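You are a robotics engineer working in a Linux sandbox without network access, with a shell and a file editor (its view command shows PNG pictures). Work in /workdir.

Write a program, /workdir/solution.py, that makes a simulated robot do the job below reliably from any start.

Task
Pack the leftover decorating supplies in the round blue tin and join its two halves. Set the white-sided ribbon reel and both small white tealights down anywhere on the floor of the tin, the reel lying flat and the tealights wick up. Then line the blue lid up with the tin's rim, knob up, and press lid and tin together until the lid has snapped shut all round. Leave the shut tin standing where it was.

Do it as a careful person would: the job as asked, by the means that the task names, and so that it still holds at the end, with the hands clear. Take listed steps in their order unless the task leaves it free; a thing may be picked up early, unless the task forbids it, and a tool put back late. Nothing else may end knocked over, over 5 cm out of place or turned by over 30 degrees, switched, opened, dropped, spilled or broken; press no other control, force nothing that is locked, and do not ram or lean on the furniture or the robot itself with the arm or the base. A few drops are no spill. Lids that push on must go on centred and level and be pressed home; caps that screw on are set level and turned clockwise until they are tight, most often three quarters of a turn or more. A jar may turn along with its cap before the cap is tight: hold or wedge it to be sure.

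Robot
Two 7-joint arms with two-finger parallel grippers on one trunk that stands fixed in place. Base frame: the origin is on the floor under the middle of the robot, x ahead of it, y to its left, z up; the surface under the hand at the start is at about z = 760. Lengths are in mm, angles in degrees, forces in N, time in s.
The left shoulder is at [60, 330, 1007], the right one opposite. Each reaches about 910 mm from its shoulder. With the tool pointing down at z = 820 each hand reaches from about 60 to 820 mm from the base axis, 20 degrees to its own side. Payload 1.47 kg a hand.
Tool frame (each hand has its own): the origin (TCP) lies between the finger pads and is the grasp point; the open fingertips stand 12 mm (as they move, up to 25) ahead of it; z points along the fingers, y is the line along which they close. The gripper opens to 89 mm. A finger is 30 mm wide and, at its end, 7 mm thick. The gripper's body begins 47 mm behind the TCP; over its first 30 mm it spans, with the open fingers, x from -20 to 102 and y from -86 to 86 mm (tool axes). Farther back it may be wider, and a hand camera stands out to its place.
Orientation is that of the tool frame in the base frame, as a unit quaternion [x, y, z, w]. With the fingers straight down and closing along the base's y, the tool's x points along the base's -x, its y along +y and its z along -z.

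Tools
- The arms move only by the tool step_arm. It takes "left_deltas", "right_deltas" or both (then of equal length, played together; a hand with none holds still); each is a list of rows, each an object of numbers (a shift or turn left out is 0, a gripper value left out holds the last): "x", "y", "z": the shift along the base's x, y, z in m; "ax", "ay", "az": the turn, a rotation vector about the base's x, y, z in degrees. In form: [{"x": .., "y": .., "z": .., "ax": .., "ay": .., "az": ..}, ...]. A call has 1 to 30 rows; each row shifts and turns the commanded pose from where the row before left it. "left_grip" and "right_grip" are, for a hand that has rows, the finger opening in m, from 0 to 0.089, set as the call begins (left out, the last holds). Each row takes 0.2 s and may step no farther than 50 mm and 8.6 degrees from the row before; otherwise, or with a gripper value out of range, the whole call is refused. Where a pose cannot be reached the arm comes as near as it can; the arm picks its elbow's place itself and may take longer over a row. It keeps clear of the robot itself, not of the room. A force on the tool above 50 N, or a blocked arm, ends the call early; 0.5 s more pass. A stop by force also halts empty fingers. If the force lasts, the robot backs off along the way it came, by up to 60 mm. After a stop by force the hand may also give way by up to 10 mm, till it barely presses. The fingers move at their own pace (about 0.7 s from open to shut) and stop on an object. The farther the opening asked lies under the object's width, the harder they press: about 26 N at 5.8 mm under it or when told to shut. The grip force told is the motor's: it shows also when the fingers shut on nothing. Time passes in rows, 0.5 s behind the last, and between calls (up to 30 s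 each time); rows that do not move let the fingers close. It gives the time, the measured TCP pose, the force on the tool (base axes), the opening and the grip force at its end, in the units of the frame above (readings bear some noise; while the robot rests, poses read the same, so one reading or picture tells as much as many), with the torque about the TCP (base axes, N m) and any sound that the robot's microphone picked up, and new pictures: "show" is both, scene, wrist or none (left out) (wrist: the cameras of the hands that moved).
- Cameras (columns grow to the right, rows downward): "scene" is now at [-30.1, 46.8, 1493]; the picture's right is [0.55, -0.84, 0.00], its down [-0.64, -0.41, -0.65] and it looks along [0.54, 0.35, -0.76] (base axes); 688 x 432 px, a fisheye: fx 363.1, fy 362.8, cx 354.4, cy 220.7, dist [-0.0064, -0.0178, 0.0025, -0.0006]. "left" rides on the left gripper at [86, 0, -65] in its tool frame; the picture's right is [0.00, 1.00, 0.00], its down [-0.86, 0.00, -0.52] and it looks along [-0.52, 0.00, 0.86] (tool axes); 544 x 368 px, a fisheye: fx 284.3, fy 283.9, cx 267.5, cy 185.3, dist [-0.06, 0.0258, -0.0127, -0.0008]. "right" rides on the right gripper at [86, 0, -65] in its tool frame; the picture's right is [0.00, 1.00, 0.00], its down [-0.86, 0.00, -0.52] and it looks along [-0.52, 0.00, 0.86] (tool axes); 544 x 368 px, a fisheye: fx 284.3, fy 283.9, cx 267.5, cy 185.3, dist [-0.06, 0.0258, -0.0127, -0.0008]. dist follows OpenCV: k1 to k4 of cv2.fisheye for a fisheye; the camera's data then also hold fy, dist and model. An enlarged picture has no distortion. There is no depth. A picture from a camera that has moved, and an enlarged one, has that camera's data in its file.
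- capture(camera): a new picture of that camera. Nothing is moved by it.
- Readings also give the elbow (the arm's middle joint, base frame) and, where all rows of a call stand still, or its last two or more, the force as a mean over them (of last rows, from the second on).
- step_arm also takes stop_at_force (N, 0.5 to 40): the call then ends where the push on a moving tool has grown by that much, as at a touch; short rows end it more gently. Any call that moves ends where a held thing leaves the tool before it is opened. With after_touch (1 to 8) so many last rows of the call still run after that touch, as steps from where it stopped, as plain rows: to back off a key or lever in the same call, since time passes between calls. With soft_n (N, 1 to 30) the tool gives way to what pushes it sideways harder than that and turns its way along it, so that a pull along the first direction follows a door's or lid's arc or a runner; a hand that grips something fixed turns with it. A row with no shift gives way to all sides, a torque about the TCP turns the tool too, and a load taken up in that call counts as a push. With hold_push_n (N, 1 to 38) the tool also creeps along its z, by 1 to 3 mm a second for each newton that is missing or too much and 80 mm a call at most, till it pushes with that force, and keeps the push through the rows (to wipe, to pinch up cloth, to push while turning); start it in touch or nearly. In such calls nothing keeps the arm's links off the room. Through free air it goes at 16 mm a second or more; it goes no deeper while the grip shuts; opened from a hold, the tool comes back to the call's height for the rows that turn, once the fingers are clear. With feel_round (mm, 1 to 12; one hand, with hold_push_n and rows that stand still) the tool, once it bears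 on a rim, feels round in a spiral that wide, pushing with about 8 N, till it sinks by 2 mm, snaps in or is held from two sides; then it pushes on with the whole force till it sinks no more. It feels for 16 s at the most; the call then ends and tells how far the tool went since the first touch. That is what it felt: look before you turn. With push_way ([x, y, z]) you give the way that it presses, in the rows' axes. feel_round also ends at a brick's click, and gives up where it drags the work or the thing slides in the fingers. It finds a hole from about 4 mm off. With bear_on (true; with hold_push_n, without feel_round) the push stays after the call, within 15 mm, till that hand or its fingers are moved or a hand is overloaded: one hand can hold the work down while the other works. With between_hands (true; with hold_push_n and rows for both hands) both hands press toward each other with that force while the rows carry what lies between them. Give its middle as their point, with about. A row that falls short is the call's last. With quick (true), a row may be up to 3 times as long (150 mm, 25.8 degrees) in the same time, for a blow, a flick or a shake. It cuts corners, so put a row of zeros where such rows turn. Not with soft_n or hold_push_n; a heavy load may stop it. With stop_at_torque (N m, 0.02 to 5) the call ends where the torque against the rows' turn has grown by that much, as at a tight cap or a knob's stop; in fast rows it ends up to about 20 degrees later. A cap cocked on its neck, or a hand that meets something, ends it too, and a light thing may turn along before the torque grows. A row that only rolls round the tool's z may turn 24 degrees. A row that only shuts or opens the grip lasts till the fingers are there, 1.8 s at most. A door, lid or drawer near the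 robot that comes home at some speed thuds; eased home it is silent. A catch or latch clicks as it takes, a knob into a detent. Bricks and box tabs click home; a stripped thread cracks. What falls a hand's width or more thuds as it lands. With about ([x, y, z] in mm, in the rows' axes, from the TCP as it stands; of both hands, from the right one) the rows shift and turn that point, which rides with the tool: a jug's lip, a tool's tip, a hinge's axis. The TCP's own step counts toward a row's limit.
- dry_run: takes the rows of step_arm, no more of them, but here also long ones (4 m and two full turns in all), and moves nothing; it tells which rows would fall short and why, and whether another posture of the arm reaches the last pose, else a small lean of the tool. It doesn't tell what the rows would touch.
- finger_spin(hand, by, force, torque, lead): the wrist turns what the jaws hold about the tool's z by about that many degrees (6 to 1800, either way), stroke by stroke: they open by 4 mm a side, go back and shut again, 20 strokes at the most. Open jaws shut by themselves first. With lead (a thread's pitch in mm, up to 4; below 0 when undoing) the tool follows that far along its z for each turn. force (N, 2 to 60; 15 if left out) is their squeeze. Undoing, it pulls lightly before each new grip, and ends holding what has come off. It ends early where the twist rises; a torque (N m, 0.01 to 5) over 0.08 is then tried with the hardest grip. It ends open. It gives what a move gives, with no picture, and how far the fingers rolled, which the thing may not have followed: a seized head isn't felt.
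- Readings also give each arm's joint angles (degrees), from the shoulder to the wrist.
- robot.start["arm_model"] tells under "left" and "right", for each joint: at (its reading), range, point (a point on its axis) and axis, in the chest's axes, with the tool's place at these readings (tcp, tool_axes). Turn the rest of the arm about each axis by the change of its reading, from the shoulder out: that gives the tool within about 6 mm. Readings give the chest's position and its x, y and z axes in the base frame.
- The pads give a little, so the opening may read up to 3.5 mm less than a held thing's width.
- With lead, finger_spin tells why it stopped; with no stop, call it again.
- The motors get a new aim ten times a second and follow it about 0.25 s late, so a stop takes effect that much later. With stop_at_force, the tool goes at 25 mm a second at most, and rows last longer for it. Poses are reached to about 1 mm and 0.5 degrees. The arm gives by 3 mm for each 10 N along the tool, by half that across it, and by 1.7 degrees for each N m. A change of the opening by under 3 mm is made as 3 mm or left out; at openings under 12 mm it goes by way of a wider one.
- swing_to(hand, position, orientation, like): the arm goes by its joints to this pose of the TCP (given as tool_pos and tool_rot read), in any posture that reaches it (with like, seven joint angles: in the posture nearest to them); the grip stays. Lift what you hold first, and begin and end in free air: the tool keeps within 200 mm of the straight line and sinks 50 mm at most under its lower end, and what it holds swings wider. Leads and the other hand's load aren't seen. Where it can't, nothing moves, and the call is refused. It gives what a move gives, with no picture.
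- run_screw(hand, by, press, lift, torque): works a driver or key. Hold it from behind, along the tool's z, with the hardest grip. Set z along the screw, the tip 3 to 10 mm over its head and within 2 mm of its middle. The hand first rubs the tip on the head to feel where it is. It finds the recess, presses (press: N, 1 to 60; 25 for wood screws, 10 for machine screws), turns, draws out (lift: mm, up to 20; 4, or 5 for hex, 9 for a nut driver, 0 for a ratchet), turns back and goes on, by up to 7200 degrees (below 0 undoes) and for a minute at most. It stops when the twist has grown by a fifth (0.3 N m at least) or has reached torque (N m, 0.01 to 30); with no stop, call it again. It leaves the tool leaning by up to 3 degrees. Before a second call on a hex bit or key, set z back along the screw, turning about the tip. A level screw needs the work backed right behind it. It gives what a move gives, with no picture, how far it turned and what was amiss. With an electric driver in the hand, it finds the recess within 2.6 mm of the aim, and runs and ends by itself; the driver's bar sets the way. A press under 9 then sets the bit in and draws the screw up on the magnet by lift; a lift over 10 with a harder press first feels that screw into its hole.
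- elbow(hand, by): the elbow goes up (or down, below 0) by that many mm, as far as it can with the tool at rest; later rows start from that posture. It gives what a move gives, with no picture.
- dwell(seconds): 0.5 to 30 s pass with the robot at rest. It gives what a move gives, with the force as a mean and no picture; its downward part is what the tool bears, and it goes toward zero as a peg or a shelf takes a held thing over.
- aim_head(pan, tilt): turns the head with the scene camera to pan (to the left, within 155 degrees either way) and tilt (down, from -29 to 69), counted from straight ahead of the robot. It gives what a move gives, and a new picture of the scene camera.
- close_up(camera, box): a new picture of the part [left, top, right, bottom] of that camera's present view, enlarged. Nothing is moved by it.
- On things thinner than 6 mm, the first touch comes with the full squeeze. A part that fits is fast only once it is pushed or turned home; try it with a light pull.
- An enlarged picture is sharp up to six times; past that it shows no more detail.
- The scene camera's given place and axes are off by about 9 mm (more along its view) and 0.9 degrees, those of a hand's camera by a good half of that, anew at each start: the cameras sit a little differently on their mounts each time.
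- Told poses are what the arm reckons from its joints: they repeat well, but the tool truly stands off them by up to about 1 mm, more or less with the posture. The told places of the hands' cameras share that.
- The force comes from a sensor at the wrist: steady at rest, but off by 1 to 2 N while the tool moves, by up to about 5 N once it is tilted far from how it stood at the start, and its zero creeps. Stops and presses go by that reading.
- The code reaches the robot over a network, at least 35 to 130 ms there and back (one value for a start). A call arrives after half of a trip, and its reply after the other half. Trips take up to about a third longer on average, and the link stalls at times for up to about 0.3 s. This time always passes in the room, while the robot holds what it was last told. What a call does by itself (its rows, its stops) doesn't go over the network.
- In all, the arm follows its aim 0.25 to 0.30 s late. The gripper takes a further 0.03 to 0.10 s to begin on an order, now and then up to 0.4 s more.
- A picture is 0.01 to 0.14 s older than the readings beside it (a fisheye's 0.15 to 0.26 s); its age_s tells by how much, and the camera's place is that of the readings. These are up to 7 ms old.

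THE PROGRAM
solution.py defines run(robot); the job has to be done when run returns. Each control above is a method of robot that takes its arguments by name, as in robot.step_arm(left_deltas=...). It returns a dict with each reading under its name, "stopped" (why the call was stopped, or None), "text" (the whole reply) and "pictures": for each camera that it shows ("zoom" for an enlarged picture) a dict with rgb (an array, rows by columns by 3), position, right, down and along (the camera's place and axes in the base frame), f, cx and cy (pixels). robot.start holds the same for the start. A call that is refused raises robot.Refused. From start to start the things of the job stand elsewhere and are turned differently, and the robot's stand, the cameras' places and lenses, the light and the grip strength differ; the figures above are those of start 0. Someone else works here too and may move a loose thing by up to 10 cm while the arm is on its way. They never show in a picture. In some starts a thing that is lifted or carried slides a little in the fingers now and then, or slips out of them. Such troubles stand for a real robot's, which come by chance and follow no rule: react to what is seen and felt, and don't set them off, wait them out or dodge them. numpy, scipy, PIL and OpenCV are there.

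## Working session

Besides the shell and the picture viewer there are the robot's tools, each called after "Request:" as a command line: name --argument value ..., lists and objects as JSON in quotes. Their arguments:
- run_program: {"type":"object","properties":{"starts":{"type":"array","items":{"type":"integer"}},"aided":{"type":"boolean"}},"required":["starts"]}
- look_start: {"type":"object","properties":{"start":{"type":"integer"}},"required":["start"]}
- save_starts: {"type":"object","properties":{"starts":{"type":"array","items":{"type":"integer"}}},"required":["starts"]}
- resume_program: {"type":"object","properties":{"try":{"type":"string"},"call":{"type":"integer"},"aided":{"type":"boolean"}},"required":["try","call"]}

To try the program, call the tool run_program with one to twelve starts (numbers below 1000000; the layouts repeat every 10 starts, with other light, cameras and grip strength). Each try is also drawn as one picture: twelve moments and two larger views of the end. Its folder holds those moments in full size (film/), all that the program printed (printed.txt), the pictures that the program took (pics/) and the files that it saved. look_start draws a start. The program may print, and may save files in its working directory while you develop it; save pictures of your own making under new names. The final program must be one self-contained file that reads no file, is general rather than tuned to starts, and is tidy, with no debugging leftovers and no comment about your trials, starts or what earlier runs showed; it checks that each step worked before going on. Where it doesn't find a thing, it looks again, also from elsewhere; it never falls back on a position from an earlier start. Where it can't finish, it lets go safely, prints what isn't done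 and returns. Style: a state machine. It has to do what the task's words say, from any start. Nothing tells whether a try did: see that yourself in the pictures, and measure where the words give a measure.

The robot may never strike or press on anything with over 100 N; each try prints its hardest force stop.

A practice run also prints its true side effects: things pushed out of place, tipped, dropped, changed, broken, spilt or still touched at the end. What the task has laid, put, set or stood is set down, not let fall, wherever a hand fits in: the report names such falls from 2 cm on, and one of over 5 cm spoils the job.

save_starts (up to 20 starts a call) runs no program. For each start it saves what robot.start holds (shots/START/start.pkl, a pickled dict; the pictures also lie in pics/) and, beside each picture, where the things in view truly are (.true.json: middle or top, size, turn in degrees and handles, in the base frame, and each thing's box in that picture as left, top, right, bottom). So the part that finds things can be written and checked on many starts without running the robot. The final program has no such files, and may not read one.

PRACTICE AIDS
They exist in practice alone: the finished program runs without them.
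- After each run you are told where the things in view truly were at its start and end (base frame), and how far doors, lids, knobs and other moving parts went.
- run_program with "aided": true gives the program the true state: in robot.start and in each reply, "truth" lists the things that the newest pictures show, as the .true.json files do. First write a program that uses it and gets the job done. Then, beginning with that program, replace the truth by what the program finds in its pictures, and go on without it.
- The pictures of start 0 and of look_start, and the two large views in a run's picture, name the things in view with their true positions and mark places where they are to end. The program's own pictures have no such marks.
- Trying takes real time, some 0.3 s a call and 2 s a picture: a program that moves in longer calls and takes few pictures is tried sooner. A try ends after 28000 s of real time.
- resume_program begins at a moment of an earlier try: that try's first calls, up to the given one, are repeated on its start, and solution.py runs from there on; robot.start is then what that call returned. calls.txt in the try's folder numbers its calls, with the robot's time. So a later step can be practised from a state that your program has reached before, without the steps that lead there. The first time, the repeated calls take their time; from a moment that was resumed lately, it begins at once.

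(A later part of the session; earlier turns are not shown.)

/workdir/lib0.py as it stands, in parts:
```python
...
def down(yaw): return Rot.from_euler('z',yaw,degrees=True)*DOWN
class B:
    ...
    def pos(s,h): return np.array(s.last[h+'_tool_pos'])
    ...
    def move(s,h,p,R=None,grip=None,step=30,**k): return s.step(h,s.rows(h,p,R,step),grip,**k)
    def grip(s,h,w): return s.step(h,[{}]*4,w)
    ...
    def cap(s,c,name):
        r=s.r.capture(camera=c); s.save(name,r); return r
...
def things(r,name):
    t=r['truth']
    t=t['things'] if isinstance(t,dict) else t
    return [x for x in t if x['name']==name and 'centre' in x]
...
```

```bash
cd /workdir && tail -48 runs/004_start0/printed.txt | cut -c1-190 | sed 's/rot=\[[^]]*\]//' | tail -42; ls runs
```

```text
t=110.9 right pos=[495.2, 60.6, 846.1]  F=[0.1, -0.2, -1.0] M=[0.01, -0.01, 0.01] w=21.2 gf=26.3 stop=None
   >> left_mean force: [0.27, 0.15, 0.04]
   >> right_mean force: [0.1, -0.29, -1.05]
t=112.4 right pos=[495.1, 60.4, 844.6]  F=[0.2, -0.2, -0.8] M=[0.02, 0.01, 0.0] w=21.2 gf=26.0 stop=None
   >> left_mean force: [0.33, 0.16, 0.03]
   >> right_mean force: [0.19, -0.18, -0.76]
t=113.8 right pos=[495.2, 60.4, 844.5]  F=[0.1, 0.0, -0.4] M=[0.0, 0.0, 0.0] w=21.2 gf=25.6 stop=None
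   >> left_mean force: [0.35, 0.19, 0.03]
   >> right_mean force: [0.16, -0.15, -0.46]
t=115.3 right pos=[495.3, 60.5, 844.4]  F=[0.1, -0.2, 2.1] M=[0.02, 0.01, 0.01] w=21.2 gf=26.2 stop=None
   >> left_mean force: [0.31, 0.19, 0.06]
   >> right_mean force: [-0.09, -0.36, 1.86]
t=116.7 right pos=[495.4, 60.6, 844.3]  F=[-0.2, -0.6, 3.9] M=[0.0, 0.02, 0.01] w=21.2 gf=26.4 stop=None
   >> left_mean force: [0.32, 0.19, 0.07]
   >> right_mean force: [-0.4, -0.68, 4.0]
t=118.2 right pos=[495.5, 60.6, 844.2]  F=[-0.9, -1.2, 5.5] M=[-0.02, 0.02, 0.01] w=21.2 gf=26.2 stop=None
   >> left_mean force: [0.38, 0.19, 0.06]
   >> right_mean force: [-1.0, -1.26, 5.59]
t=119.6 right pos=[495.1, 60.4, 843.4]  F=[-0.7, -1.8, 5.6] M=[-0.02, -0.02, 0.01] w=21.2 gf=26.0 stop=None
   >> left_mean force: [0.39, 0.19, 0.08]
   >> right_mean force: [-0.5, -1.56, 6.25]
   >> heard: snap
t=121.1 right pos=[495.1, 60.5, 843.4]  F=[-2.4, -2.0, 7.4] M=[-0.06, -0.01, -0.01] w=21.2 gf=26.4 stop=None
   >> left_mean force: [0.37, 0.2, 0.06]
   >> right_mean force: [-2.28, -2.1, 7.25]
t=122.5 right pos=[495.2, 60.5, 843.4]  F=[-3.0, -2.9, 9.0] M=[-0.05, 0.02, 0.0] w=21.2 gf=26.4 stop=None
   >> left_mean force: [0.35, 0.23, 0.09]
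   >> right_mean force: [-3.13, -2.77, 8.98]
t=124.0 right pos=[495.2, 60.5, 843.4]  F=[-3.9, -3.4, 10.6] M=[-0.09, 0.01, 0.0] w=21.2 gf=25.9 stop=None
   >> left_mean force: [0.35, 0.23, 0.09]
   >> right_mean force: [-3.84, -3.47, 10.65]
t=125.4 right pos=[495.3, 60.6, 843.3]  F=[-4.5, -4.0, 12.4] M=[-0.1, 0.04, 0.0] w=21.2 gf=26.2 stop=None
   >> left_mean force: [0.37, 0.24, 0.07]
   >> right_mean force: [-4.52, -4.09, 12.28]
   TRUE {'name': 'craft tin', 'centre': [495.0, 60.0, 785.0], 'yaw': -82.0, 'tilt': 0, 'foot_top_z': [760.0, 810.0]}
   TRUE {'name': 'lid', 'centre': [495.0, 60.0, 813.0], 'yaw': -90.0, 'tilt': 0, 'foot_top_z': [796.0, 830.0], 'handles': [[495.0, 60.0, 825.0]]}
t=128.0 right pos=[494.9, 61.2, 845.4]  F=[-0.8, -1.0, -1.2] M=[-0.02, -0.02, 0.0] w=21.2 gf=25.6 stop=None
t=130.5 right pos=[494.9, 59.9, 843.5]  F=[0.0, 0.0, 0.0] M=[0.02, -0.01, 0.0] w=44.7 gf=0.0 stop=None
t=131.8 right pos=[495.0, 60.5, 930.0]  F=[0.1, -0.1, -0.3] M=[0.01, 0.01, 0.0] w=44.7 gf=0.1 stop=None
   TRUE {'name': 'craft tin', 'centre': [494.0, 61.0, 785.0], 'yaw': -82.0, 'tilt': 0, 'foot_top_z': [760.0, 810.0]}
   TRUE {'name': 'lid', 'centre': [495.0, 61.0, 814.0], 'yaw': -90.0, 'tilt': 0, 'foot_top_z': [797.0, 831.0], 'handles': [[495.0, 61.0, 827.0]]}
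t=134.7 right pos=[399.6, -249.7, 930.1]  F=[-0.1, -0.3, -0.2] M=[0.05, -0.02, 0.0] w=44.7 gf=0.0 stop=None
002_start0
003_start0
004_start0
005_start0
006_start0
007_start0
008_start0
008_start1
008_start2
008_start3
008_start4
008_start5
008_start6
008_start7
008_start8
008_start9
```

```bash
cd /workdir && for r in 005 007; do echo == $r; grep -v "mean force" runs/${r}_start0/printed.txt | cut -c1-170 | sed 's/rot=\[[^]]*\]//; s/, .yaw.: [-0-9.]*//' | tail -32; done; sed -n '/def run/,$p' runs/007_start0/solution.py | head -60; head -c 600 runs/004_start0/calls.txt; grep -n "" runs/004_start0/calls.txt | sed -n '86,92p' | cut -c1-150
```

```text
== 005
t=68.8 left pos=[362.4, 433.4, 839.8]  F=[0.0, 0.3, -0.4] M=[-0.04, 0.02, -0.01] w=88.7 gf=0.0 stop=None
t=70.0 left pos=[361.9, 432.9, 804.6]  F=[0.7, 0.5, 0.5] M=[-0.06, 0.11, -0.01] w=88.7 gf=0.0 stop=None
t=71.8 left pos=[361.5, 432.6, 776.4]  F=[0.2, 0.6, -0.2] M=[-0.08, 0.03, -0.01] w=88.7 gf=0.0 stop=None
t=74.8 left pos=[362.2, 433.0, 778.6]  F=[0.3, 0.2, 2.2] M=[-0.05, 0.02, -0.02] w=70.5 gf=4.1 stop=stopped in row 4 (left hand): the held thin
   TRUE {'name': 'ribbon reel', 'centre': [363.0, 434.0, 771.0], 'tilt': 0, 'foot_top_z': [760.0, 782.0]}
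t=76.8 left pos=[362.3, 433.3, 793.5]  F=[0.8, 0.6, 0.9] M=[-0.1, 0.05, 0.0] w=73.1 gf=2.3 stop=None
   TRUE {'name': 'ribbon reel', 'centre': [363.0, 434.0, 771.0], 'tilt': 0, 'foot_top_z': [760.0, 782.0]}
t=78.0 left pos=[362.1, 433.6, 792.7]  F=[0.0, -0.1, -0.1] M=[0.02, 0.0, -0.01] w=73.1 gf=1.8 stop=stopped in row 2 (left hand): the force 
t=79.6 left pos=[362.3, 433.6, 792.7]  F=[0.1, 0.2, 0.0] M=[-0.02, 0.02, -0.01] w=88.7 gf=0.1 stop=None
t=80.9 left pos=[362.1, 433.8, 832.8]  F=[0.3, 0.7, 0.4] M=[-0.1, 0.04, -0.01] w=88.7 gf=0.2 stop=None
===== 763 [73]
t=81.7 left pos=[361.5, 431.7, 839.7]  F=[0.3, 0.1, 0.1] M=[0.0, 0.05, -0.02] w=88.7 gf=0.1 stop=None
t=82.9 left pos=[364.0, 434.6, 805.7]  F=[0.3, 0.1, -0.2] M=[-0.01, 0.03, -0.01] w=88.7 gf=0.0 stop=None
t=84.6 left pos=[362.3, 433.9, 778.0]  F=[0.3, 0.2, 0.2] M=[-0.04, 0.04, -0.01] w=88.7 gf=0.1 stop=None
t=86.3 left pos=[362.5, 434.0, 778.3]  F=[0.0, 0.5, -0.2] M=[-0.07, 0.01, 0.0] w=73.7 gf=2.1 stop=stopped in row 4 (left hand): the held thing
   TRUE {'name': 'ribbon reel', 'centre': [363.0, 435.0, 771.0], 'tilt': 0, 'foot_top_z': [760.0, 782.0]}
t=87.7 left pos=[362.4, 434.1, 792.8]  F=[-0.3, 0.7, -0.4] M=[-0.11, -0.03, -0.01] w=73.7 gf=1.9 stop=None
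   TRUE {'name': 'ribbon reel', 'centre': [363.0, 435.0, 786.0], 'tilt': 0, 'foot_top_z': [774.0, 797.0]}
t=89.9 left pos=[362.6, 434.0, 777.7]  F=[-0.3, 0.2, 0.8] M=[-0.07, 0.0, -0.01] w=73.7 gf=2.3 stop=stopped in row 6 (left hand): the force o
t=91.5 left pos=[362.6, 434.0, 777.8]  F=[-0.2, 0.2, -0.1] M=[-0.02, -0.02, 0.0] w=88.4 gf=0.2 stop=None
t=92.8 left pos=[362.3, 434.1, 817.8]  F=[0.1, 0.3, -0.3] M=[-0.04, 0.01, -0.01] w=88.4 gf=0.0 stop=None
===== 770 [73]
t=93.7 left pos=[363.2, 434.6, 839.9]  F=[0.0, 0.4, -0.3] M=[-0.07, 0.0, -0.01] w=88.4 gf=0.0 stop=None
t=94.8 left pos=[362.5, 434.7, 805.0]  F=[0.2, 0.6, 0.0] M=[-0.08, 0.02, -0.01] w=88.4 gf=0.1 stop=None
t=96.3 left pos=[363.5, 435.5, 786.0]  F=[0.1, 0.3, -0.1] M=[-0.05, 0.01, -0.01] w=88.4 gf=0.1 stop=None
t=97.9 left pos=[363.7, 435.4, 786.7]  F=[-0.3, 0.0, 2.5] M=[-0.03, 0.0, -0.01] w=73.7 gf=2.9 stop=None
   TRUE {'name': 'ribbon reel', 'centre': [363.0, 435.0, 771.0], 'tilt': 0, 'foot_top_z': [760.0, 782.0]}
t=99.3 left pos=[363.5, 434.0, 800.6]  F=[0.2, 0.0, -0.3] M=[0.0, 0.03, -0.01] w=73.1 gf=2.1 stop=None
   TRUE {'name': 'ribbon reel', 'centre': [363.0, 433.0, 784.0], 'tilt': 0, 'foot_top_z': [773.0, 795.0]}
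t=101.4 left pos=[363.7, 434.6, 786.9]  F=[-0.6, 0.3, 1.9] M=[-0.03, 0.07, -0.01] w=73.1 gf=1.6 stop=stopped in row 6 (left hand): the forc
t=103.2 left pos=[363.9, 434.6, 786.9]  F=[0.1, 0.0, 0.1] M=[-0.01, 0.01, -0.01] w=88.7 gf=0.1 stop=None
t=104.4 left pos=[363.4, 434.2, 827.2]  F=[-0.4, 0.1, -0.1] M=[-0.01, -0.05, -0.01] w=88.7 gf=0.0 stop=None
== 007
t=92.8 right pos=[568.8, 61.1, 837.0]  F=[-8.9, -6.6, 30.4] M=[-0.16, 0.63, 0.12] w=0.0 gf=20.0 stop=None
   TRUE {'name': 'craft tin', 'centre': [496.0, 61.0, 785.0], 'tilt': 0, 'foot_top_z': [760.0, 810.0]}
   TRUE {'name': 'lid', 'centre': [496.0, 61.0, 813.0], 'tilt': 0, 'foot_top_z': [796.0, 830.0], 'handles': [[496.0, 61.0, 825.0]]}
t=94.0 right pos=[562.7, 56.3, 847.1]  F=[-0.2, 0.1, -0.4] M=[-0.01, -0.02, 0.0] w=0.0 gf=18.7 stop=None
== rim 90
t=95.5 right pos=[494.1, 131.1, 871.8]  F=[-0.1, 0.2, 0.2] M=[-0.03, -0.02, 0.0] w=0.0 gf=19.0 stop=None
t=97.1 right pos=[494.3, 131.5, 846.2]  F=[0.0, 0.4, 0.4] M=[-0.04, -0.01, 0.0] w=0.0 gf=18.4 stop=None
t=100.2 right pos=[494.4, 131.5, 836.7]  F=[0.1, 0.0, 1.1] M=[0.02, -0.03, 0.0] w=0.0 gf=18.6 stop=stopped in row 13 (right hand): the force 
   >> stopped in row 13 (right hand): the force on the tool changed by as much as was asked; the commanded pose now lies on the row's line, as far along as the tool got
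t=102.9 right pos=[497.9, 134.2, 835.8]  F=[-5.7, -7.6, 29.2] M=[-0.2, 0.14, -0.04] w=0.0 gf=19.2 stop=None
   TRUE {'name': 'craft tin', 'centre': [496.0, 61.0, 785.0], 'tilt': 0, 'foot_top_z': [760.0, 810.0]}
   TRUE {'name': 'lid', 'centre': [496.0, 61.0, 813.0], 'tilt': 0, 'foot_top_z': [796.0, 830.0], 'handles': [[496.0, 61.0, 825.0]]}
t=104.2 right pos=[491.2, 128.1, 847.8]  F=[0.0, 0.0, 0.0] M=[0.01, -0.01, -0.01] w=0.0 gf=18.7 stop=None
== rim 180
t=105.6 right pos=[421.4, 59.1, 870.2]  F=[0.1, -0.1, 0.0] M=[0.03, 0.01, 0.0] w=0.0 gf=18.2 stop=None
t=107.1 right pos=[422.3, 59.4, 845.4]  F=[0.0, 0.1, 0.3] M=[-0.01, 0.0, 0.01] w=0.0 gf=19.4 stop=None
t=109.8 right pos=[422.4, 58.9, 837.6]  F=[0.1, 0.1, 0.4] M=[-0.01, -0.01, 0.01] w=0.0 gf=20.1 stop=stopped in row 11 (right hand): the force
   >> stopped in row 11 (right hand): the force on the tool changed by as much as was asked; the commanded pose now lies on the row's line, as far along as the tool got
t=112.5 right pos=[422.8, 61.8, 836.6]  F=[-11.0, -8.4, 29.9] M=[-0.16, -0.24, -0.15] w=0.0 gf=20.4 stop=None
   TRUE {'name': 'craft tin', 'centre': [496.0, 61.0, 785.0], 'tilt': 0, 'foot_top_z': [760.0, 810.0]}
   TRUE {'name': 'lid', 'centre': [496.0, 61.0, 813.0], 'tilt': 0, 'foot_top_z': [796.0, 830.0], 'handles': [[496.0, 61.0, 825.0]]}
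t=113.8 right pos=[421.8, 56.4, 852.1]  F=[0.0, 0.1, 0.0] M=[0.01, -0.02, 0.0] w=0.0 gf=18.4 stop=None
== rim 270
t=115.2 right pos=[493.6, -13.0, 870.7]  F=[0.0, 0.0, -0.4] M=[0.0, -0.01, 0.0] w=0.0 gf=18.2 stop=None
t=116.7 right pos=[494.1, -13.0, 845.2]  F=[0.1, 0.0, 0.3] M=[0.01, 0.0, 0.02] w=0.0 gf=18.8 stop=None
t=119.8 right pos=[494.2, -13.2, 836.4]  F=[-0.1, -0.2, 0.7] M=[0.03, -0.03, 0.01] w=0.0 gf=18.5 stop=stopped in row 13 (right hand): the for
   >> stopped in row 13 (right hand): the force on the tool changed by as much as was asked; the commanded pose now lies on the row's line, as far along as the tool got
t=122.5 right pos=[497.4, -12.7, 835.7]  F=[-7.5, -7.3, 28.8] M=[-0.08, 0.1, 0.07] w=0.0 gf=20.2 stop=None
   TRUE {'name': 'craft tin', 'centre': [497.0, 61.0, 785.0], 'tilt': 0, 'foot_top_z': [760.0, 810.0]}
   TRUE {'name': 'lid', 'centre': [497.0, 61.0, 813.0], 'tilt': 0, 'foot_top_z': [796.0, 830.0], 'handles': [[497.0, 61.0, 825.0]]}
t=123.6 right pos=[490.2, -13.8, 852.0]  F=[-0.1, -0.1, 0.0] M=[0.02, -0.01, 0.0] w=0.0 gf=18.7 stop=None
t=126.2 right pos=[400.2, -249.6, 930.3]  F=[0.2, 0.1, -0.1] M=[0.0, 0.01, 0.0] w=0.0 gf=18.6 stop=None
def run(robot):
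    b=B(robot); h='right'
    lid=np.array(things(robot.start,'lid')[0]['centre'][:2]); tin=np.array(things(robot.start,'craft tin')[0]['centre'][:2])
    b.move('left',[400,400,950],down(30))
    b.last=robot.aim_head(pan=0,tilt=55)
    R=down(0)
    b.move(h,[*lid,880],R,grip=45); b.move(h,[*lid,830],R)
    b.move(h,[*lid,806],R,step=6)
    b.grip(h,0)
    b.move(h,[*lid,880],R,step=20)
    b.move(h,[*tin,880],R)
    for off in ([8,0],[5,0],[0,4],[-3,0],[0,-2]):
        print('== off',off)
        tin=np.array(things(b.cap(h,'x'),'craft tin')[0]['centre'][:2])
        b.move(h,[*(tin+off),864],R,step=5)
        extra(b.move(h,[*(tin+off),845],R,step=1,stop_at_force=3))
        truth(b.cap(h,'x'),'lid','craft tin')
        b.move(h,[*(tin+off),868],R,step=5)
    tin=np.array(things(b.cap(h,'x'),'craft tin')[0]['centre'][:2])
    b.move(h,[*tin,864],R,step=5)
    extra(b.move(h,[*tin,838],R,step=1,stop_at_force=3))
    truth(b.cap(h,'x'),'lid','craft tin')
    zoomat(b,'scene',[*tin,800],55,'z0')
    for f in (5,10,15,20,25,30,36):
        print('== push',f)
        extra(b.step(h,[{}]*8,hold_push_n=f))
        truth(b.cap(h,'x'),'lid','craft tin')
    zoomat(b,'scene',[*tin,800],55,'z1')
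    for i in range(5):
        extra(b.step(h,[dict(z=.002),{},{},{}]))
    truth(b.cap(h,'x'),'lid','craft tin')
    extra(b.step(h,[dict(z=-.001)]*15,stop_at_force=3))
    b.grip(h,45)
    b.move(h,[*tin,870],R)
    b.grip(h,0)
    for a in (0,90,180,270):
        p=tin+72*np.array([np.cos(np.radians(a)),np.sin(np.radians(a))])
        print('== rim',a)
        b.move(h,[*p,870],R); b.move(h,[*p,846],R,step=8)
        extra(b.move(h,[*p,830],R,step=1,stop_at_force=3))
        extra(b.step(h,[{}]*10,hold_push_n=30))
        truth(b.cap(h,'x'),'lid','craft tin')
        b.move(h,[*p,870],R)
    b.move(h,[400,-250,930],down(0))
    zoomat(b,'scene',[*tin,800],55,'z2')
1 2.2 s step_arm
2 3.7 s aim_head
3 6.3 s step_arm
4 7.2 s step_arm
5 7.3 s capture
6 8.6 s step_arm
7 8.6 s capture
8 10.5 s step_arm
9 10.6 s capture
10 12.3 s step_arm
11 14.0 s step_arm
12 14.1 s capture
13 17.4 s step_arm
14 18.2 s step_arm
15 18.3 s capture
16 21.8 s step_arm
17 24.1 s step_arm
18 25.8 s step_arm
19 25.8 s capture
20 27.9 s step_arm
21 28.0 s capture
22 31.5 s step_arm
23 32.3 s step_arm
24 32.4 s capture
25 33.8 s step_arm
26 33.9 s capture
27 35.8 s step_arm
28 35.9 s capture
29 37.5 s step_arm
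30 39.0 s step_arm
31 39.1 s capture
32 42.4 s step_arm
33 43.3 s step_arm
86:86 109.5 s step_arm
87:87 110.9 s step_arm
88:88 112.4 s step_arm
89:89 113.8 s step_arm
90:90 115.3 s step_arm
91:91 116.7 s step_arm
92:92 118.2 s step_arm
```

```bash
cd /workdir && grep -v "mean force" runs/007_start0/printed.txt | cut -c1-170 | sed 's/rot=\[[^]]*\]//; s/, .yaw.: [-0-9.]*//; s/, .handles.*//' | grep -A44 "== push 5" | grep -v "craft tin"
```

```text
== push 5
t=56.2 right pos=[494.3, 58.9, 842.9]  F=[-1.2, -1.2, 3.7] M=[-0.09, 0.05, 0.0] w=21.2 gf=26.0 stop=None
   TRUE {'name': 'lid', 'centre': [494.0, 59.0, 814.0], 'tilt': 0, 'foot_top_z': [797.0, 831.0]
== push 10
t=58.6 right pos=[493.9, 59.1, 841.9]  F=[-4.2, -3.8, 10.0] M=[-0.17, 0.08, 0.01] w=21.2 gf=25.9 stop=None
   >> heard: snap
   TRUE {'name': 'lid', 'centre': [494.0, 59.0, 813.0], 'tilt': 0, 'foot_top_z': [796.0, 830.0]
== push 15
t=61.0 right pos=[494.0, 59.2, 841.8]  F=[-6.4, -5.8, 14.8] M=[-0.16, 0.11, 0.01] w=21.2 gf=25.8 stop=None
   TRUE {'name': 'lid', 'centre': [494.0, 59.0, 813.0], 'tilt': 0, 'foot_top_z': [796.0, 830.0]
== push 20
t=63.3 right pos=[494.6, 59.3, 840.0]  F=[-6.7, -7.2, 18.6] M=[-0.13, 0.07, 0.0] w=21.2 gf=25.7 stop=None
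   TRUE {'name': 'lid', 'centre': [495.0, 59.0, 813.0], 'tilt': 0, 'foot_top_z': [796.0, 830.0]
== push 25
t=65.7 right pos=[494.9, 59.6, 839.8]  F=[-8.6, -8.9, 23.5] M=[-0.2, 0.17, -0.06] w=21.2 gf=25.8 stop=None
   TRUE {'name': 'lid', 'centre': [495.0, 59.0, 813.0], 'tilt': 0, 'foot_top_z': [796.0, 830.0]
== push 30
t=68.0 right pos=[495.6, 59.8, 839.8]  F=[-10.7, -10.0, 29.6] M=[-0.24, 0.23, -0.04] w=21.2 gf=25.7 stop=None
   TRUE {'name': 'lid', 'centre': [495.0, 60.0, 813.0], 'tilt': 0, 'foot_top_z': [796.0, 830.0]
== push 36
t=70.4 right pos=[495.9, 60.1, 839.7]  F=[-10.8, -11.3, 33.8] M=[-0.29, 0.31, -0.02] w=21.2 gf=26.2 stop=None
   TRUE {'name': 'lid', 'centre': [495.0, 60.0, 813.0], 'tilt': 0, 'foot_top_z': [796.0, 830.0]
t=72.1 right pos=[496.0, 60.3, 839.7]  F=[-9.5, -9.9, 30.9] M=[-0.22, 0.24, 0.0] w=21.2 gf=26.1 stop=None
t=73.6 right pos=[495.8, 60.5, 839.6]  F=[-8.1, -8.7, 27.7] M=[-0.18, 0.21, 0.01] w=21.2 gf=26.2 stop=None
t=75.1 right pos=[495.9, 60.6, 839.6]  F=[-6.9, -7.4, 24.5] M=[-0.14, 0.16, 0.0] w=21.2 gf=26.2 stop=None
t=76.5 right pos=[496.0, 60.7, 839.6]  F=[-5.5, -6.0, 21.2] M=[-0.12, 0.14, 0.0] w=21.2 gf=26.3 stop=None
t=78.0 right pos=[496.1, 60.8, 839.6]  F=[-4.1, -4.8, 17.9] M=[-0.08, 0.1, 0.01] w=21.2 gf=25.9 stop=None
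   TRUE {'name': 'lid', 'centre': [496.0, 61.0, 813.0], 'tilt': 0, 'foot_top_z': [796.0, 830.0]
t=79.4 right pos=[496.1, 60.8, 839.6]  F=[0.5, 0.6, 0.3] M=[-0.06, 0.01, 0.01] w=21.2 gf=26.2 stop=stopped in row 4 (right hand): the force on
   >> stopped in row 4 (right hand): the force on the tool changed by as much as was asked; the commanded pose now lies on the row's line, as far along as the tool got
t=81.3 right pos=[496.2, 60.8, 839.7]  F=[0.1, 0.1, 0.1] M=[-0.01, 0.0, 0.0] w=44.7 gf=0.0 stop=None
t=82.3 right pos=[494.1, 58.3, 869.3]  F=[-0.3, 0.2, -0.4] M=[-0.03, -0.05, -0.01] w=44.7 gf=0.1 stop=None
t=84.2 right pos=[494.3, 58.5, 869.4]  F=[-0.2, 0.1, -0.4] M=[-0.01, -0.03, -0.01] w=0.0 gf=18.8 stop=None
== rim 0
t=85.5 right pos=[565.9, 60.5, 870.0]  F=[0.0, 0.0, 0.2] M=[0.02, -0.01, 0.0] w=0.0 gf=18.3 stop=None
t=86.9 right pos=[566.3, 57.9, 846.0]  F=[-0.2, 0.1, 0.0] M=[-0.01, -0.03, 0.0] w=0.0 gf=18.6 stop=None
t=90.1 right pos=[566.6, 58.8, 837.8]  F=[0.4, 0.3, 0.7] M=[-0.02, 0.0, 0.0] w=0.0 gf=18.1 stop=stopped in row 13 (right hand): the force on 
```

```bash
cd /workdir && cp lib0.py solution.py && cat >> solution.py <<'E'
def run(robot):
    import builtins
    b=B(robot); h='right'
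    lid=np.array(things(robot.start,'lid')[0]['centre'][:2]); tin=np.array(things(robot.start,'craft tin')[0]['centre'][:2])
    r=robot.swing_to(hand='left',position=[330,420,1000],orientation=list(down(38).as_quat()),like=[-18,-35,0,130,0,85,-160]); print(r['text'])
    r=robot.swing_to(hand='right',position=[330,-420,1000],orientation=list(down(-38).as_quat()),like=[-18,-35,0,130,0,85,-160]); print(r['text']); b.last=r
    R=down(0)
    def q(rows,**k):
        b.last=L=robot.step_arm(right_deltas=rows,**k)
        t=robot.capture(camera=h)
        print('Q',L['right_tool_pos'],L.get('right_mean force',L['right_ft_force']),L['right_grip_width'],L.get('heard',''),[ (x['foot_top_z'][0],x['tilt']) for n in ('lid','craft tin') for x in things(t,n)],L['stopped'] or '')
    b.move(h,[*lid,880],R,grip=45); b.move(h,[*lid,830],R)
    b.move(h,[*lid,806],R,step=6)
    b.grip(h,0)
    b.move(h,[*lid,880],R,step=20)
    b.move(h,[*tin,880],R)
    for f in (12,36):
        print('Q== press',f)
        t=b.cap(h,'x'); tin=np.array(things(t,'craft tin')[0]['centre'][:2])
        b.move(h,[*tin,866],R,step=5);b.move(h,[*tin,864],R,step=5)
        q([dict(z=-.001)]*30,stop_at_force=3)
        q([{}]*15,hold_push_n=f)
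        while b.last['right_ft_force'][2]>6: q([dict(z=.003),{},{},{}])
        for i in range(14): q([dict(z=.001),{},{},{}])
        q([dict(z=.003)]*4+[{}]*3)
E
echo ok
```

```text
ok
```

Request:
run_program --starts '[0]' --aided true

```text
start 0: the program ran to its end; ended at 102 s after 98 calls; force stops 0; side effects: craft tin/cap is still touched; picture: runs/009_start0/film.png
truly, at the start (base frame, mm): ribbon reel middle [361.0, 430.0, 771.0], turned 94.0 degrees; craft tin top [495.0, 60.0, 764.0], turned -82.0 degrees; tealight middle [534.0, 462.0, 768.0], turned -170.0 degrees; tealight middle [598.0, -88.0, 768.0], turned -87.0 degrees; craft tin middle [495.0, 60.0, 785.0], turned -82.0 degrees; lid middle [460.0, -140.0, 777.0], turned -90.0 degrees; table tripod middle [664.0, -116.0, 827.0], turned 8.0 degrees; tripod leg middle [621.0, -59.0, 786.0], turned to -0.0 degrees (shut 0.0, open 62.0); tripod leg middle [637.0, -182.0, 786.0], turned to -0.0 degrees (shut 0.0, open 62.0); tripod leg middle [736.0, -106.0, 786.0], turned to -0.0 degrees (shut 0.0, open 62.0)
truly, at the end (base frame, mm): ribbon reel middle [361.0, 430.0, 771.0], turned 94.0 degrees; craft tin top [494.0, 60.0, 764.0], turned -82.0 degrees; tealight middle [534.0, 462.0, 768.0], turned -170.0 degrees; tealight middle [598.0, -88.0, 768.0], turned -87.0 degrees; craft tin middle [494.0, 60.0, 785.0], turned -82.0 degrees; lid middle [494.0, 60.0, 835.0], turned -89.0 degrees; tripod leg middle [621.0, -59.0, 786.0], turned to -0.0 degrees (shut 0.0, open 62.0); table tripod middle [664.0, -116.0, 827.0], turned 8.0 degrees; tripod leg middle [637.0, -182.0, 786.0], turned to -0.0 degrees (shut 0.0, open 62.0); tall vase middle [794.0, 98.0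, 873.0], turned -90.0 degrees; tripod leg middle [736.0, -106.0, 786.0], turned to -0.0 degrees (shut 0.0, open 62.0); medium vase middle [828.0, 188.0, 856.0], turned -90.0 degrees; polishing cloth middle [678.0, 483.0, 761.0], its own corners [[571.0, 580.0, 761.0], [579.0, 383.0, 761.0], [778.0, 390.0, 761.0], [770.0, 587.0, 761.0]], 100% lying open
truly, parts that move: tripod leg turns from 0 (shut) to 62 (open) degrees: -0 at the start, -0 to -0 on the way, -0 at the end; tripod leg turns from 0 (shut) to 62 (open) degrees: -0 at the start, -0 to -0 on the way, -0 at the end; tripod leg turns from 0 (shut) to 62 (open) degrees: -0 at the start, -0 to -0 on the way, -0 at the end; tripod leg turns from 0 (shut) to 62 (open) degrees: -0 at the start, -0 to -0 on the way, -0 at the end
 (760.0, 0)] 
Q [494.9, 59.4, 852.3] [0.21, -0.03, -1.19] 21.2  [(806.0, 0), (760.0, 0)] 
Q [495.0, 59.4, 853.6] [0.16, -0.06, -1.1] 21.2  [(807.0, 0), (760.0, 0)] 
Q [494.9, 59.5, 854.2] [0.08, 0.08, -1.2] 21.2  [(808.0, 0), (760.0, 0)] 
Q [495.1, 59.1, 866.6] [-0.03, -0.18, -1.03] 21.2  [(820.0, 0), (760.0, 0)] 
Q== press 36
t=58.1 right pos=[495.0, 60.7, 865.9] rot=[0.001, 1.0, -0.003, -0.004] F=[0.0, -0.1, -1.1] M=[0.01, 0.0, 0.0] w=21.2 gf=25.8 stop=None
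t=58.9 right pos=[495.1, 59.2, 864.7] rot=[-0.003, 1.0, 0.001, 0.001] F=[-0.1, -0.2, -1.2] M=[0.04, -0.03, -0.01] w=21.2 gf=26.5 stop=None
Q [495.0, 59.6, 843.1] [0.2, 0.5, 0.4] 21.2  [(797.0, 0), (760.0, 0)] stopped in row 24 (right hand): the force on the tool changed by as much as was asked; the commanded pose now lies on the row's line, as far along as the tool got
Q [496.4, 60.7, 839.7] [-11.19, -11.13, 29.57] 21.2 snap [(796.0, 0), (760.0, 0)] 
Q [496.5, 60.8, 839.7] [-8.55, -9.3, 27.96] 21.2  [(796.0, 0), (760.0, 0)] 
Q [496.6, 60.9, 839.7] [-7.09, -7.88, 25.05] 21.2  [(796.0, 0), (760.0, 0)] 
Q [496.7, 61.0, 839.7] [-5.0, -5.85, 20.01] 21.2  [(796.0, 0), (760.0, 0)] 
Q [496.7, 61.0, 839.7] [-3.0, -3.94, 15.1] 21.2  [(796.0, 0), (760.0, 0)] 
Q [496.8, 61.1, 839.7] [-0.92, -1.9, 10.09] 21.2  [(796.0, 0), (760.0, 0)] 
Q [496.8, 61.1, 839.7] [1.1, 0.09, 5.19] 21.2  [(796.0, 0), (760.0, 0)] 
Q [496.7, 61.0, 839.7] [1.83, 0.76, 3.5] 21.2  [(796.0, 0), (760.0, 0)] 
Q [496.7, 61.0, 839.7] [2.54, 1.42, 1.85] 21.2  [(796.0, 0), (760.0, 0)] 
Q [495.7, 60.2, 839.7] [1.86, 1.09, 1.17] 21.2  [(796.0, 0), (760.0, 0)] 
Q [495.2, 59.8, 839.7] [1.58, 1.01, 0.16] 21.2  [(796.0, 0), (760.0, 0)] 
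Q [495.0, 59.8, 839.7] [0.42, 0.31, -1.91] 21.2  [(796.0, 0), (760.0, 0)] 
Q [494.9, 59.8, 841.2] [-0.21, 0.04, -0.98] 21.2 pop [(798.0, 0), (760.0, 0)] 
Q [495.1, 59.7, 843.4] [-0.13, 0.11, -1.06] 21.2  [(799.0, 0), (760.0, 0)] 
Q [494.8, 59.5, 843.7] [-0.12, 0.13, -1.1] 21.2  [(800.0, 0), (760.0, 0)] 
Q [494.9, 59.3, 844.4] [-0.17, 0.1, -1.11] 21.2  [(801.0, 0), (760.0, 0)] 
Q [494.9, 59.4, 846.1] [0.13, 0.1, -1.07] 21.2  [(802.0, 0), (760.0, 0)] 
Q [494.9, 59.5, 846.6] [0.05, 0.15, -1.11] 21.2  [(803.0, 0), (760.0, 0)] 
Q [494.8, 59.3, 847.4] [0.14, 0.03, -0.96] 21.2  [(803.0, 0), (760.0, 0)] 
Q [494.8, 59.5, 849.1] [-0.24, 0.02, -1.15] 21.2  [(805.0, 0), (760.0, 0)] 
Q [494.5, 59.6, 849.5] [-0.29, -0.07, -1.14] 21.2  [(806.0, 0), (760.0, 0)] 
Q [495.2, 59.8, 861.7] [-0.27, 0.09, -1.21] 21.2  [(818.0, 0), (760.0, 0)]
```

```bash
cd /workdir && head -40 runs/009_start0/printed.txt | cut -c1-150 | grep -i -E "joint|tool_pos|tool_rot|time|elbow|swing|stop"; grep -A14 "Q== press 12" runs/009_start0/printed.txt | cut -c1-110
cp lib0.py solution.py && cat >> solution.py <<'E'
def run(robot):
    b=B(robot); h='right'
    lid=np.array(things(robot.start,'lid')[0]['centre'][:2]); tin=np.array(things(robot.start,'craft tin')[0]['centre'][:2])
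    r=robot.swing_to(hand='left',position=[330,420,1000],orientation=list(down(38).as_quat()),like=[-18,-35,0,130,0,85,-160]); b.last=r
    R=down(0)
    def q(rows,**k):
        b.last=L=robot.step_arm(right_deltas=rows,**k)
        t=robot.capture(camera=h)
        print('Q',L['right_tool_pos'],L.get('right_mean force',L['right_ft_force']),L.get('heard',''),[ (x['foot_top_z'][0],x['tilt']) for n in ('lid','craft tin') for x in things(t,n)])
    b.move(h,[*lid,880],R,grip=45); b.move(h,[*lid,830],R)
    b.move(h,[*lid,806],R,step=6)
    b.grip(h,0)
    b.move(h,[*lid,880],R,step=20)
    b.move(h,[*tin,880],R)
    b.move(h,[*tin,866],R,step=5);b.move(h,[*tin,864],R,step=5)
    q([dict(z=-.001)]*30,stop_at_force=3)
    b.grip(h,45); b.move(h,[*tin,870],R); b.grip(h,0)
    for a in (None,0,180,90,270,45,225,135,315):
        p=tin+(0 if a is None else 76*np.array([np.cos(np.radians(a)),np.sin(np.radians(a))]))
        b.move(h,[*p,870],R)
        if a is not None: b.move(h,[*p,848],R,step=8)
        q([dict(z=-.001)]*30,stop_at_force=3)
        q([dict(z=-.002)]*11+[{}]*4)
        b.move(h,[*p,890],R,step=10); b.move(h,[*p,870],R)
    tin=np.array(things(b.cap(h,'x'),'craft tin')[0]['centre'][:2])
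    b.move(h,[*tin,870],R,grip=45); b.move(h,[*tin,843],R,step=5); b.grip(h,0)
    for i in range(14): q([dict(z=.0005),{},{},{}])
E
```

```text
time: 1.7
left_tool_pos: [330.0, 420.7, 1000.4]
left_tool_rot: [-0.326, 0.946, -0.002, 0.001]
left_joint angles: [-2.0, -39.8, -13.1, 144.7, -8.5, 74.4, -151.9]
left_elbow: [-89.0, 336.9, 1265.1]
right_tool_pos: [446.6, -120.9, 1059.5]
right_tool_rot: [0.0, 1.0, 0.0, 0.0]
right_joint angles: [43.0, -8.0, -13.6, 110.3, -1.9, 77.5, -150.0]
right_elbow: [74.9, -331.8, 1304.0]
time: 4.2
left_tool_pos: [329.8, 420.1, 1000.3]
left_tool_rot: [-0.325, 0.946, -0.001, 0.0]
left_joint angles: [-2.0, -39.9, -13.1, 144.8, -8.5, 74.4, -151.8]
left_elbow: [-89.0, 336.9, 1265.1]
right_tool_pos: [330.8, -419.3, 999.9]
right_tool_rot: [0.325, 0.946, -0.001, 0.001]
right_joint angles: [-2.0, -39.7, -12.7, 144.8, -8.6, 74.3, -151.7]
right_elbow: [-87.8, -336.0, 1264.9]
Q== press 12
t=18.5 right pos=[495.0, 60.2, 866.2] rot=[-0.002, 1.0, 0.002, 0.0] F=[0.1, -0.2, -1.0] M=[0.05, 0.02, 0.0] w=
t=19.3 right pos=[495.0, 60.0, 863.8] rot=[-0.002, 1.0, 0.002, 0.0] F=[0.1, 0.1, -0.9] M=[-0.01, 0.01, 0.0] w=
Q [495.0, 59.5, 843.3] [-0.1, 0.4, 0.4] 21.2  [(797.0, 0), (760.0, 0)] stopped in row 24 (right hand): the for
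Q [495.2, 60.1, 842.3] [-2.71, -2.71, 9.82] 21.2 snap [(796.0, 0), (760.0, 0)] 
Q [495.2, 60.1, 842.3] [-0.83, -0.96, 6.14] 21.2  [(796.0, 0), (760.0, 0)] 
Q [495.2, 60.1, 842.3] [0.66, 0.47, 2.83] 21.2  [(796.0, 0), (760.0, 0)] 
Q [495.2, 60.1, 842.3] [2.18, 1.67, 1.48] 21.2  [(796.0, 0), (760.0, 0)] 
Q [494.7, 59.6, 842.2] [0.07, -0.04, -1.59] 21.2  [(796.0, 0), (760.0, 0)] 
Q [494.9, 60.0, 843.9] [-0.24, -0.45, -0.99] 21.2 pop [(798.0, 0), (760.0, 0)] 
Q [494.9, 60.1, 844.6] [0.02, -0.08, -1.05] 21.2  [(798.0, 0), (760.0, 0)] 
Q [495.0, 59.8, 845.6] [-0.06, 0.05, -1.21] 21.2  [(799.0, 0), (760.0, 0)] 
Q [494.8, 59.8, 846.8] [-0.07, 0.06, -1.26] 21.2  [(800.0, 0), (760.0, 0)] 
Q [494.7, 59.6, 847.5] [0.01, -0.03, -1.13] 21.2  [(801.0, 0), (760.0, 0)] 
Q [494.8, 59.6, 848.0] [-0.04, -0.01, -1.17] 21.2  [(802.0, 0), (760.0, 0)] 
```

Request:
run_program --starts '[0]' --aided true

```text
start 0: the program ran to its end; ended at 164 s after 117 calls; force stops 0; side effects: craft tin/cap is still touched; picture: runs/010_start0/film.png
truly, at the start (base frame, mm): ribbon reel middle [361.0, 430.0, 771.0], turned 94.0 degrees; craft tin top [495.0, 60.0, 764.0], turned -82.0 degrees; tealight middle [534.0, 462.0, 768.0], turned -170.0 degrees; tealight middle [598.0, -88.0, 768.0], turned -87.0 degrees; craft tin middle [495.0, 60.0, 785.0], turned -82.0 degrees; lid middle [460.0, -140.0, 777.0], turned -90.0 degrees; table tripod middle [664.0, -116.0, 827.0], turned 8.0 degrees; tripod leg middle [621.0, -59.0, 786.0], turned to -0.0 degrees (shut 0.0, open 62.0); tripod leg middle [637.0, -182.0, 786.0], turned to -0.0 degrees (shut 0.0, open 62.0); tripod leg middle [736.0, -106.0, 786.0], turned to -0.0 degrees (shut 0.0, open 62.0)
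truly, at the end (base frame, mm): ribbon reel middle [361.0, 430.0, 771.0], turned 94.0 degrees; craft tin top [498.0, 63.0, 764.0], turned -82.0 degrees; tealight middle [534.0, 462.0, 768.0], turned -170.0 degrees; tealight middle [598.0, -88.0, 768.0], turned -87.0 degrees; craft tin middle [498.0, 63.0, 785.0], turned -82.0 degrees; lid middle [498.0, 63.0, 821.0], turned -89.0 degrees; tripod leg middle [621.0, -59.0, 786.0], turned to -0.0 degrees (shut 0.0, open 62.0); table tripod middle [664.0, -116.0, 827.0], turned 8.0 degrees; tripod leg middle [637.0, -182.0, 786.0], turned to -0.0 degrees (shut 0.0, open 62.0); tall vase middle [794.0, 98.0, 873.0], turned -90.0 degrees; tripod leg middle [736.0, -106.0, 786.0], turned to -0.0 degrees (shut 0.0, open 62.0); medium vase middle [828.0, 188.0, 856.0], turned -90.0 degrees; polishing cloth middle [678.0, 483.0, 761.0], its own corners [[571.0, 580.0, 761.0], [579.0, 383.0, 761.0], [778.0, 390.0, 761.0], [770.0, 587.0, 761.0]], 100% lying open
truly, parts that move: tripod leg turns from 0 (shut) to 62 (open) degrees: -0 at the start, -0 to -0 on the way, -0 at the end; tripod leg turns from 0 (shut) to 62 (open) degrees: -0 at the start, -0 to -0 on the way, -0 at the end; tripod leg turns from 0 (shut) to 62 (open) degrees: -0 at the start, -0 to -0 on the way, -0 at the end
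0.02, 0.01] w=0.0 gf=21.2 stop=None
Q [441.5, 113.9, 838.3] [-0.2, 0.0, 0.6]  [(797.0, 0), (760.0, 0)]
Q [444.2, 117.1, 837.0] [-7.98, -8.46, 30.64]  [(797.0, 0), (760.0, 0)]
t=123.8 right pos=[437.7, 109.8, 868.8] rot=[-0.001, 1.0, -0.004, -0.01] F=[-0.1, 0.1, 0.0] M=[0.0, -0.02, 0.0] w=0.0 gf=21.7 stop=None
t=124.7 right pos=[441.8, 113.7, 870.1] rot=[-0.001, 1.0, 0.0, -0.003] F=[-0.1, -0.2, -0.2] M=[0.05, -0.02, 0.0] w=0.0 gf=21.3 stop=None
t=126.5 right pos=[548.2, 7.0, 869.7] rot=[-0.002, 1.0, -0.004, -0.001] F=[-0.3, 0.1, 0.0] M=[0.0, -0.03, 0.0] w=0.0 gf=20.9 stop=None
t=127.8 right pos=[549.3, 5.7, 848.2] rot=[0.004, 1.0, 0.003, 0.001] F=[0.1, 0.0, 0.0] M=[0.03, 0.0, 0.0] w=0.0 gf=21.1 stop=None
Q [549.3, 5.7, 837.9] [0.0, -0.1, 0.7]  [(797.0, 0), (760.0, 0)]
Q [552.7, 8.2, 837.3] [-7.4, -6.4, 31.11]  [(797.0, 0), (760.0, 0)]
t=136.8 right pos=[544.7, 4.0, 868.7] rot=[0.002, 1.0, -0.005, 0.001] F=[0.0, 0.0, -0.3] M=[0.02, -0.02, 0.01] w=0.0 gf=20.7 stop=None
t=137.7 right pos=[548.7, 6.6, 869.8] rot=[-0.003, 1.0, -0.002, -0.002] F=[0.1, 0.1, -0.3] M=[-0.01, 0.01, 0.0] w=0.0 gf=20.4 stop=None
t=139.0 right pos=[498.4, 62.5, 870.2] rot=[0.002, 1.0, 0.002, 0.001] F=[0.1, 0.4, 0.0] M=[-0.02, 0.02, 0.0] w=44.7 gf=0.1 stop=None
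t=140.9 right pos=[497.2, 63.1, 843.0] rot=[0.002, 1.0, 0.0, 0.002] F=[0.0, 0.0, 0.1] M=[0.03, -0.01, 0.01] w=44.7 gf=0.0 stop=None
t=142.6 right pos=[497.1, 63.2, 843.3] rot=[-0.003, 1.0, 0.0, 0.002] F=[-0.2, -0.1, 0.3] M=[0.02, -0.02, 0.01] w=21.2 gf=25.9 stop=None
Q [497.1, 63.2, 843.3] [-0.2, -0.16, 0.19]  [(797.0, 0), (760.0, 0)]
Q [497.6, 63.2, 843.6] [-1.59, -0.86, 0.01]  [(797.0, 0), (760.0, 0)]
Q [497.6, 63.4, 844.6] [-1.18, -0.65, -0.08]  [(798.0, 0), (760.0, 0)]
Q [497.6, 63.4, 844.5] [-0.75, -0.44, -0.07]  [(798.0, 0), (760.0, 0)]
Q [497.7, 63.2, 845.3] [-0.5, -0.25, -0.29]  [(799.0, 0), (760.0, 0)]
Q [497.7, 63.3, 845.9] [-0.05, -0.07, -1.23]  [(800.0, 0), (760.0, 0)]
Q [497.8, 63.3, 846.7] [-0.04, -0.13, -1.22]  [(800.0, 0), (760.0, 0)]
Q [497.7, 63.3, 846.6] [0.0, -0.15, -1.22]  [(800.0, 0), (760.0, 0)]
Q [497.6, 63.3, 847.2] [0.02, -0.09, -1.2]  [(801.0, 0), (760.0, 0)]
Q [497.5, 63.3, 847.9] [0.08, -0.05, -1.12]  [(802.0, 0), (760.0, 0)]
Q [497.6, 63.2, 848.6] [0.03, -0.05, -1.12]  [(802.0, 0), (760.0, 0)]
Q [497.5, 63.2, 848.5] [0.05, -0.03, -1.14]  [(802.0, 0), (760.0, 0)]
Q [497.7, 63.2, 849.5] [-0.04, -0.09, -1.05]  [(803.0, 0), (760.0, 0)]
Q [497.7, 63.4, 850.0] [-0.16, -0.06, -1.1]  [(804.0, 0), (760.0, 0)]
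```

```bash
cd /workdir && grep "^Q" runs/010_start0/printed.txt | head -20
```

```text
Q [495.0, 60.1, 843.7] [-0.6, -0.2, 0.3]  [(797.0, 0), (760.0, 0)]
Q [494.9, 59.9, 855.5] [0.3, 0.2, 0.3]  [(797.0, 0), (760.0, 0)]
Q [495.4, 60.4, 855.4] [-14.81, -13.66, 35.48]  [(797.0, 0), (760.0, 0)]
Q [571.8, 60.2, 838.7] [0.2, 0.2, 0.5]  [(797.0, 0), (760.0, 0)]
Q [573.1, 62.6, 838.0] [-8.18, -6.04, 28.22]  [(797.0, 0), (760.0, 0)]
Q [418.6, 60.1, 838.2] [0.2, 0.3, 0.4]  [(797.0, 0), (760.0, 0)]
Q [419.2, 64.0, 837.4] [-12.5, -10.39, 35.44]  [(797.0, 0), (760.0, 0)]
Q [495.8, 135.6, 837.6] [0.1, 0.2, 0.8]  [(797.0, 0), (760.0, 0)]
Q [499.3, 137.9, 836.8] [-5.92, -7.54, 27.7]  [(797.0, 0), (760.0, 0)]
Q [494.7, -16.1, 837.2] [-0.2, -0.1, 0.8]  [(797.0, 0), (760.0, 0)]
Q [498.7, -15.5, 836.5] [-10.37, -10.15, 34.7]  [(797.0, 0), (760.0, 0)]
Q [549.0, 114.5, 838.1] [0.1, -0.1, 0.9]  [(797.0, 0), (760.0, 0)]
Q [550.8, 116.3, 837.3] [-6.0, -6.52, 26.81]  [(797.0, 0), (760.0, 0)]
Q [441.8, 7.2, 838.0] [0.0, -0.3, 0.8]  [(797.0, 0), (760.0, 0)]
Q [442.7, 7.3, 837.1] [-15.22, -13.85, 38.92]  [(797.0, 0), (760.0, 0)]
Q [441.5, 113.9, 838.3] [-0.2, 0.0, 0.6]  [(797.0, 0), (760.0, 0)]
Q [444.2, 117.1, 837.0] [-7.98, -8.46, 30.64]  [(797.0, 0), (760.0, 0)]
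Q [549.3, 5.7, 837.9] [0.0, -0.1, 0.7]  [(797.0, 0), (760.0, 0)]
Q [552.7, 8.2, 837.3] [-7.4, -6.4, 31.11]  [(797.0, 0), (760.0, 0)]
Q [497.1, 63.2, 843.3] [-0.2, -0.16, 0.19]  [(797.0, 0), (760.0, 0)]
```

```bash
cd /workdir && cp lib0.py solution.py && cat >> solution.py <<'E'
def run(robot):
    b=B(robot); h='right'
    lid=np.array(things(robot.start,'lid')[0]['centre'][:2]); tin=np.array(things(robot.start,'craft tin')[0]['centre'][:2])
    r=robot.swing_to(hand='left',position=[330,420,1000],orientation=list(down(38).as_quat()),like=[-18,-35,0,130,0,85,-160]); b.last=r
    R=down(0)
    def q(rows,**k):
        b.last=L=robot.step_arm(right_deltas=rows,**k)
        t=robot.capture(camera=h)
        print('Q',L['right_tool_pos'],L.get('right_mean force',L['right_ft_force']),L.get('heard',''),[x['centre'] for n in ('lid','craft tin') for x in things(t,n)])
    def where(n): return np.array(things(robot.capture(camera=h),n)[0]['centre'][:2])
    def seat():
        tin=where('craft tin')
        b.move(h,[*tin,880],R,step=10);b.move(h,[*tin,866],R,step=5);b.move(h,[*tin,864],R,step=5)
        q([dict(z=-.001)]*30,stop_at_force=3)
    def regrip():
        b.move(h,b.pos(h)+[0,0,30],R,step=10)
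        c=where('lid'); b.move(h,[*c,872],R,grip=45); b.move(h,[*c,846],R,step=5); b.move(h,[*c,843],R,step=5); b.grip(h,0)
    b.move(h,[*lid,880],R,grip=45); b.move(h,[*lid,830],R)
    b.move(h,[*lid,806],R,step=6)
    b.grip(h,0)
    b.move(h,[*lid,880],R,step=20)
    for d in ([.001,0],[0,-.001]):
        print('Q== gripped, pushed to side',d); seat()
        q([dict(x=d[0],y=d[1])]*4+[{}]*2)
        q([{}]*12,hold_push_n=15)
        q([dict(z=.002)]*20)
    print('Q== released, knob slowly'); seat()
    b.grip(h,45); b.move(h,b.pos(h)+[0,0,27],R); b.grip(h,0)
    q([dict(z=-.001)]*30,stop_at_force=3)
    for f in (5,8,12,20): q([{}]*8,hold_push_n=f)
    regrip(); q([dict(z=.002)]*20)
    print('Q== released, knob, soft'); seat()
    b.grip(h,45); b.move(h,b.pos(h)+[0,0,27],R); b.grip(h,0)
    q([dict(z=-.001)]*30,stop_at_force=3)
    for f in (8,20): q([{}]*10,hold_push_n=f,soft_n=1)
    regrip(); q([dict(z=.002)]*20)
    print('Q== released, open fingers on lid'); seat()
    b.grip(h,45)
    q([dict(z=-.001)]*30,stop_at_force=3)
    for f in (8,20): q([{}]*10,hold_push_n=f)
    regrip(); q([{}]*12,hold_push_n=15)
E
```

```text
(no output)
```

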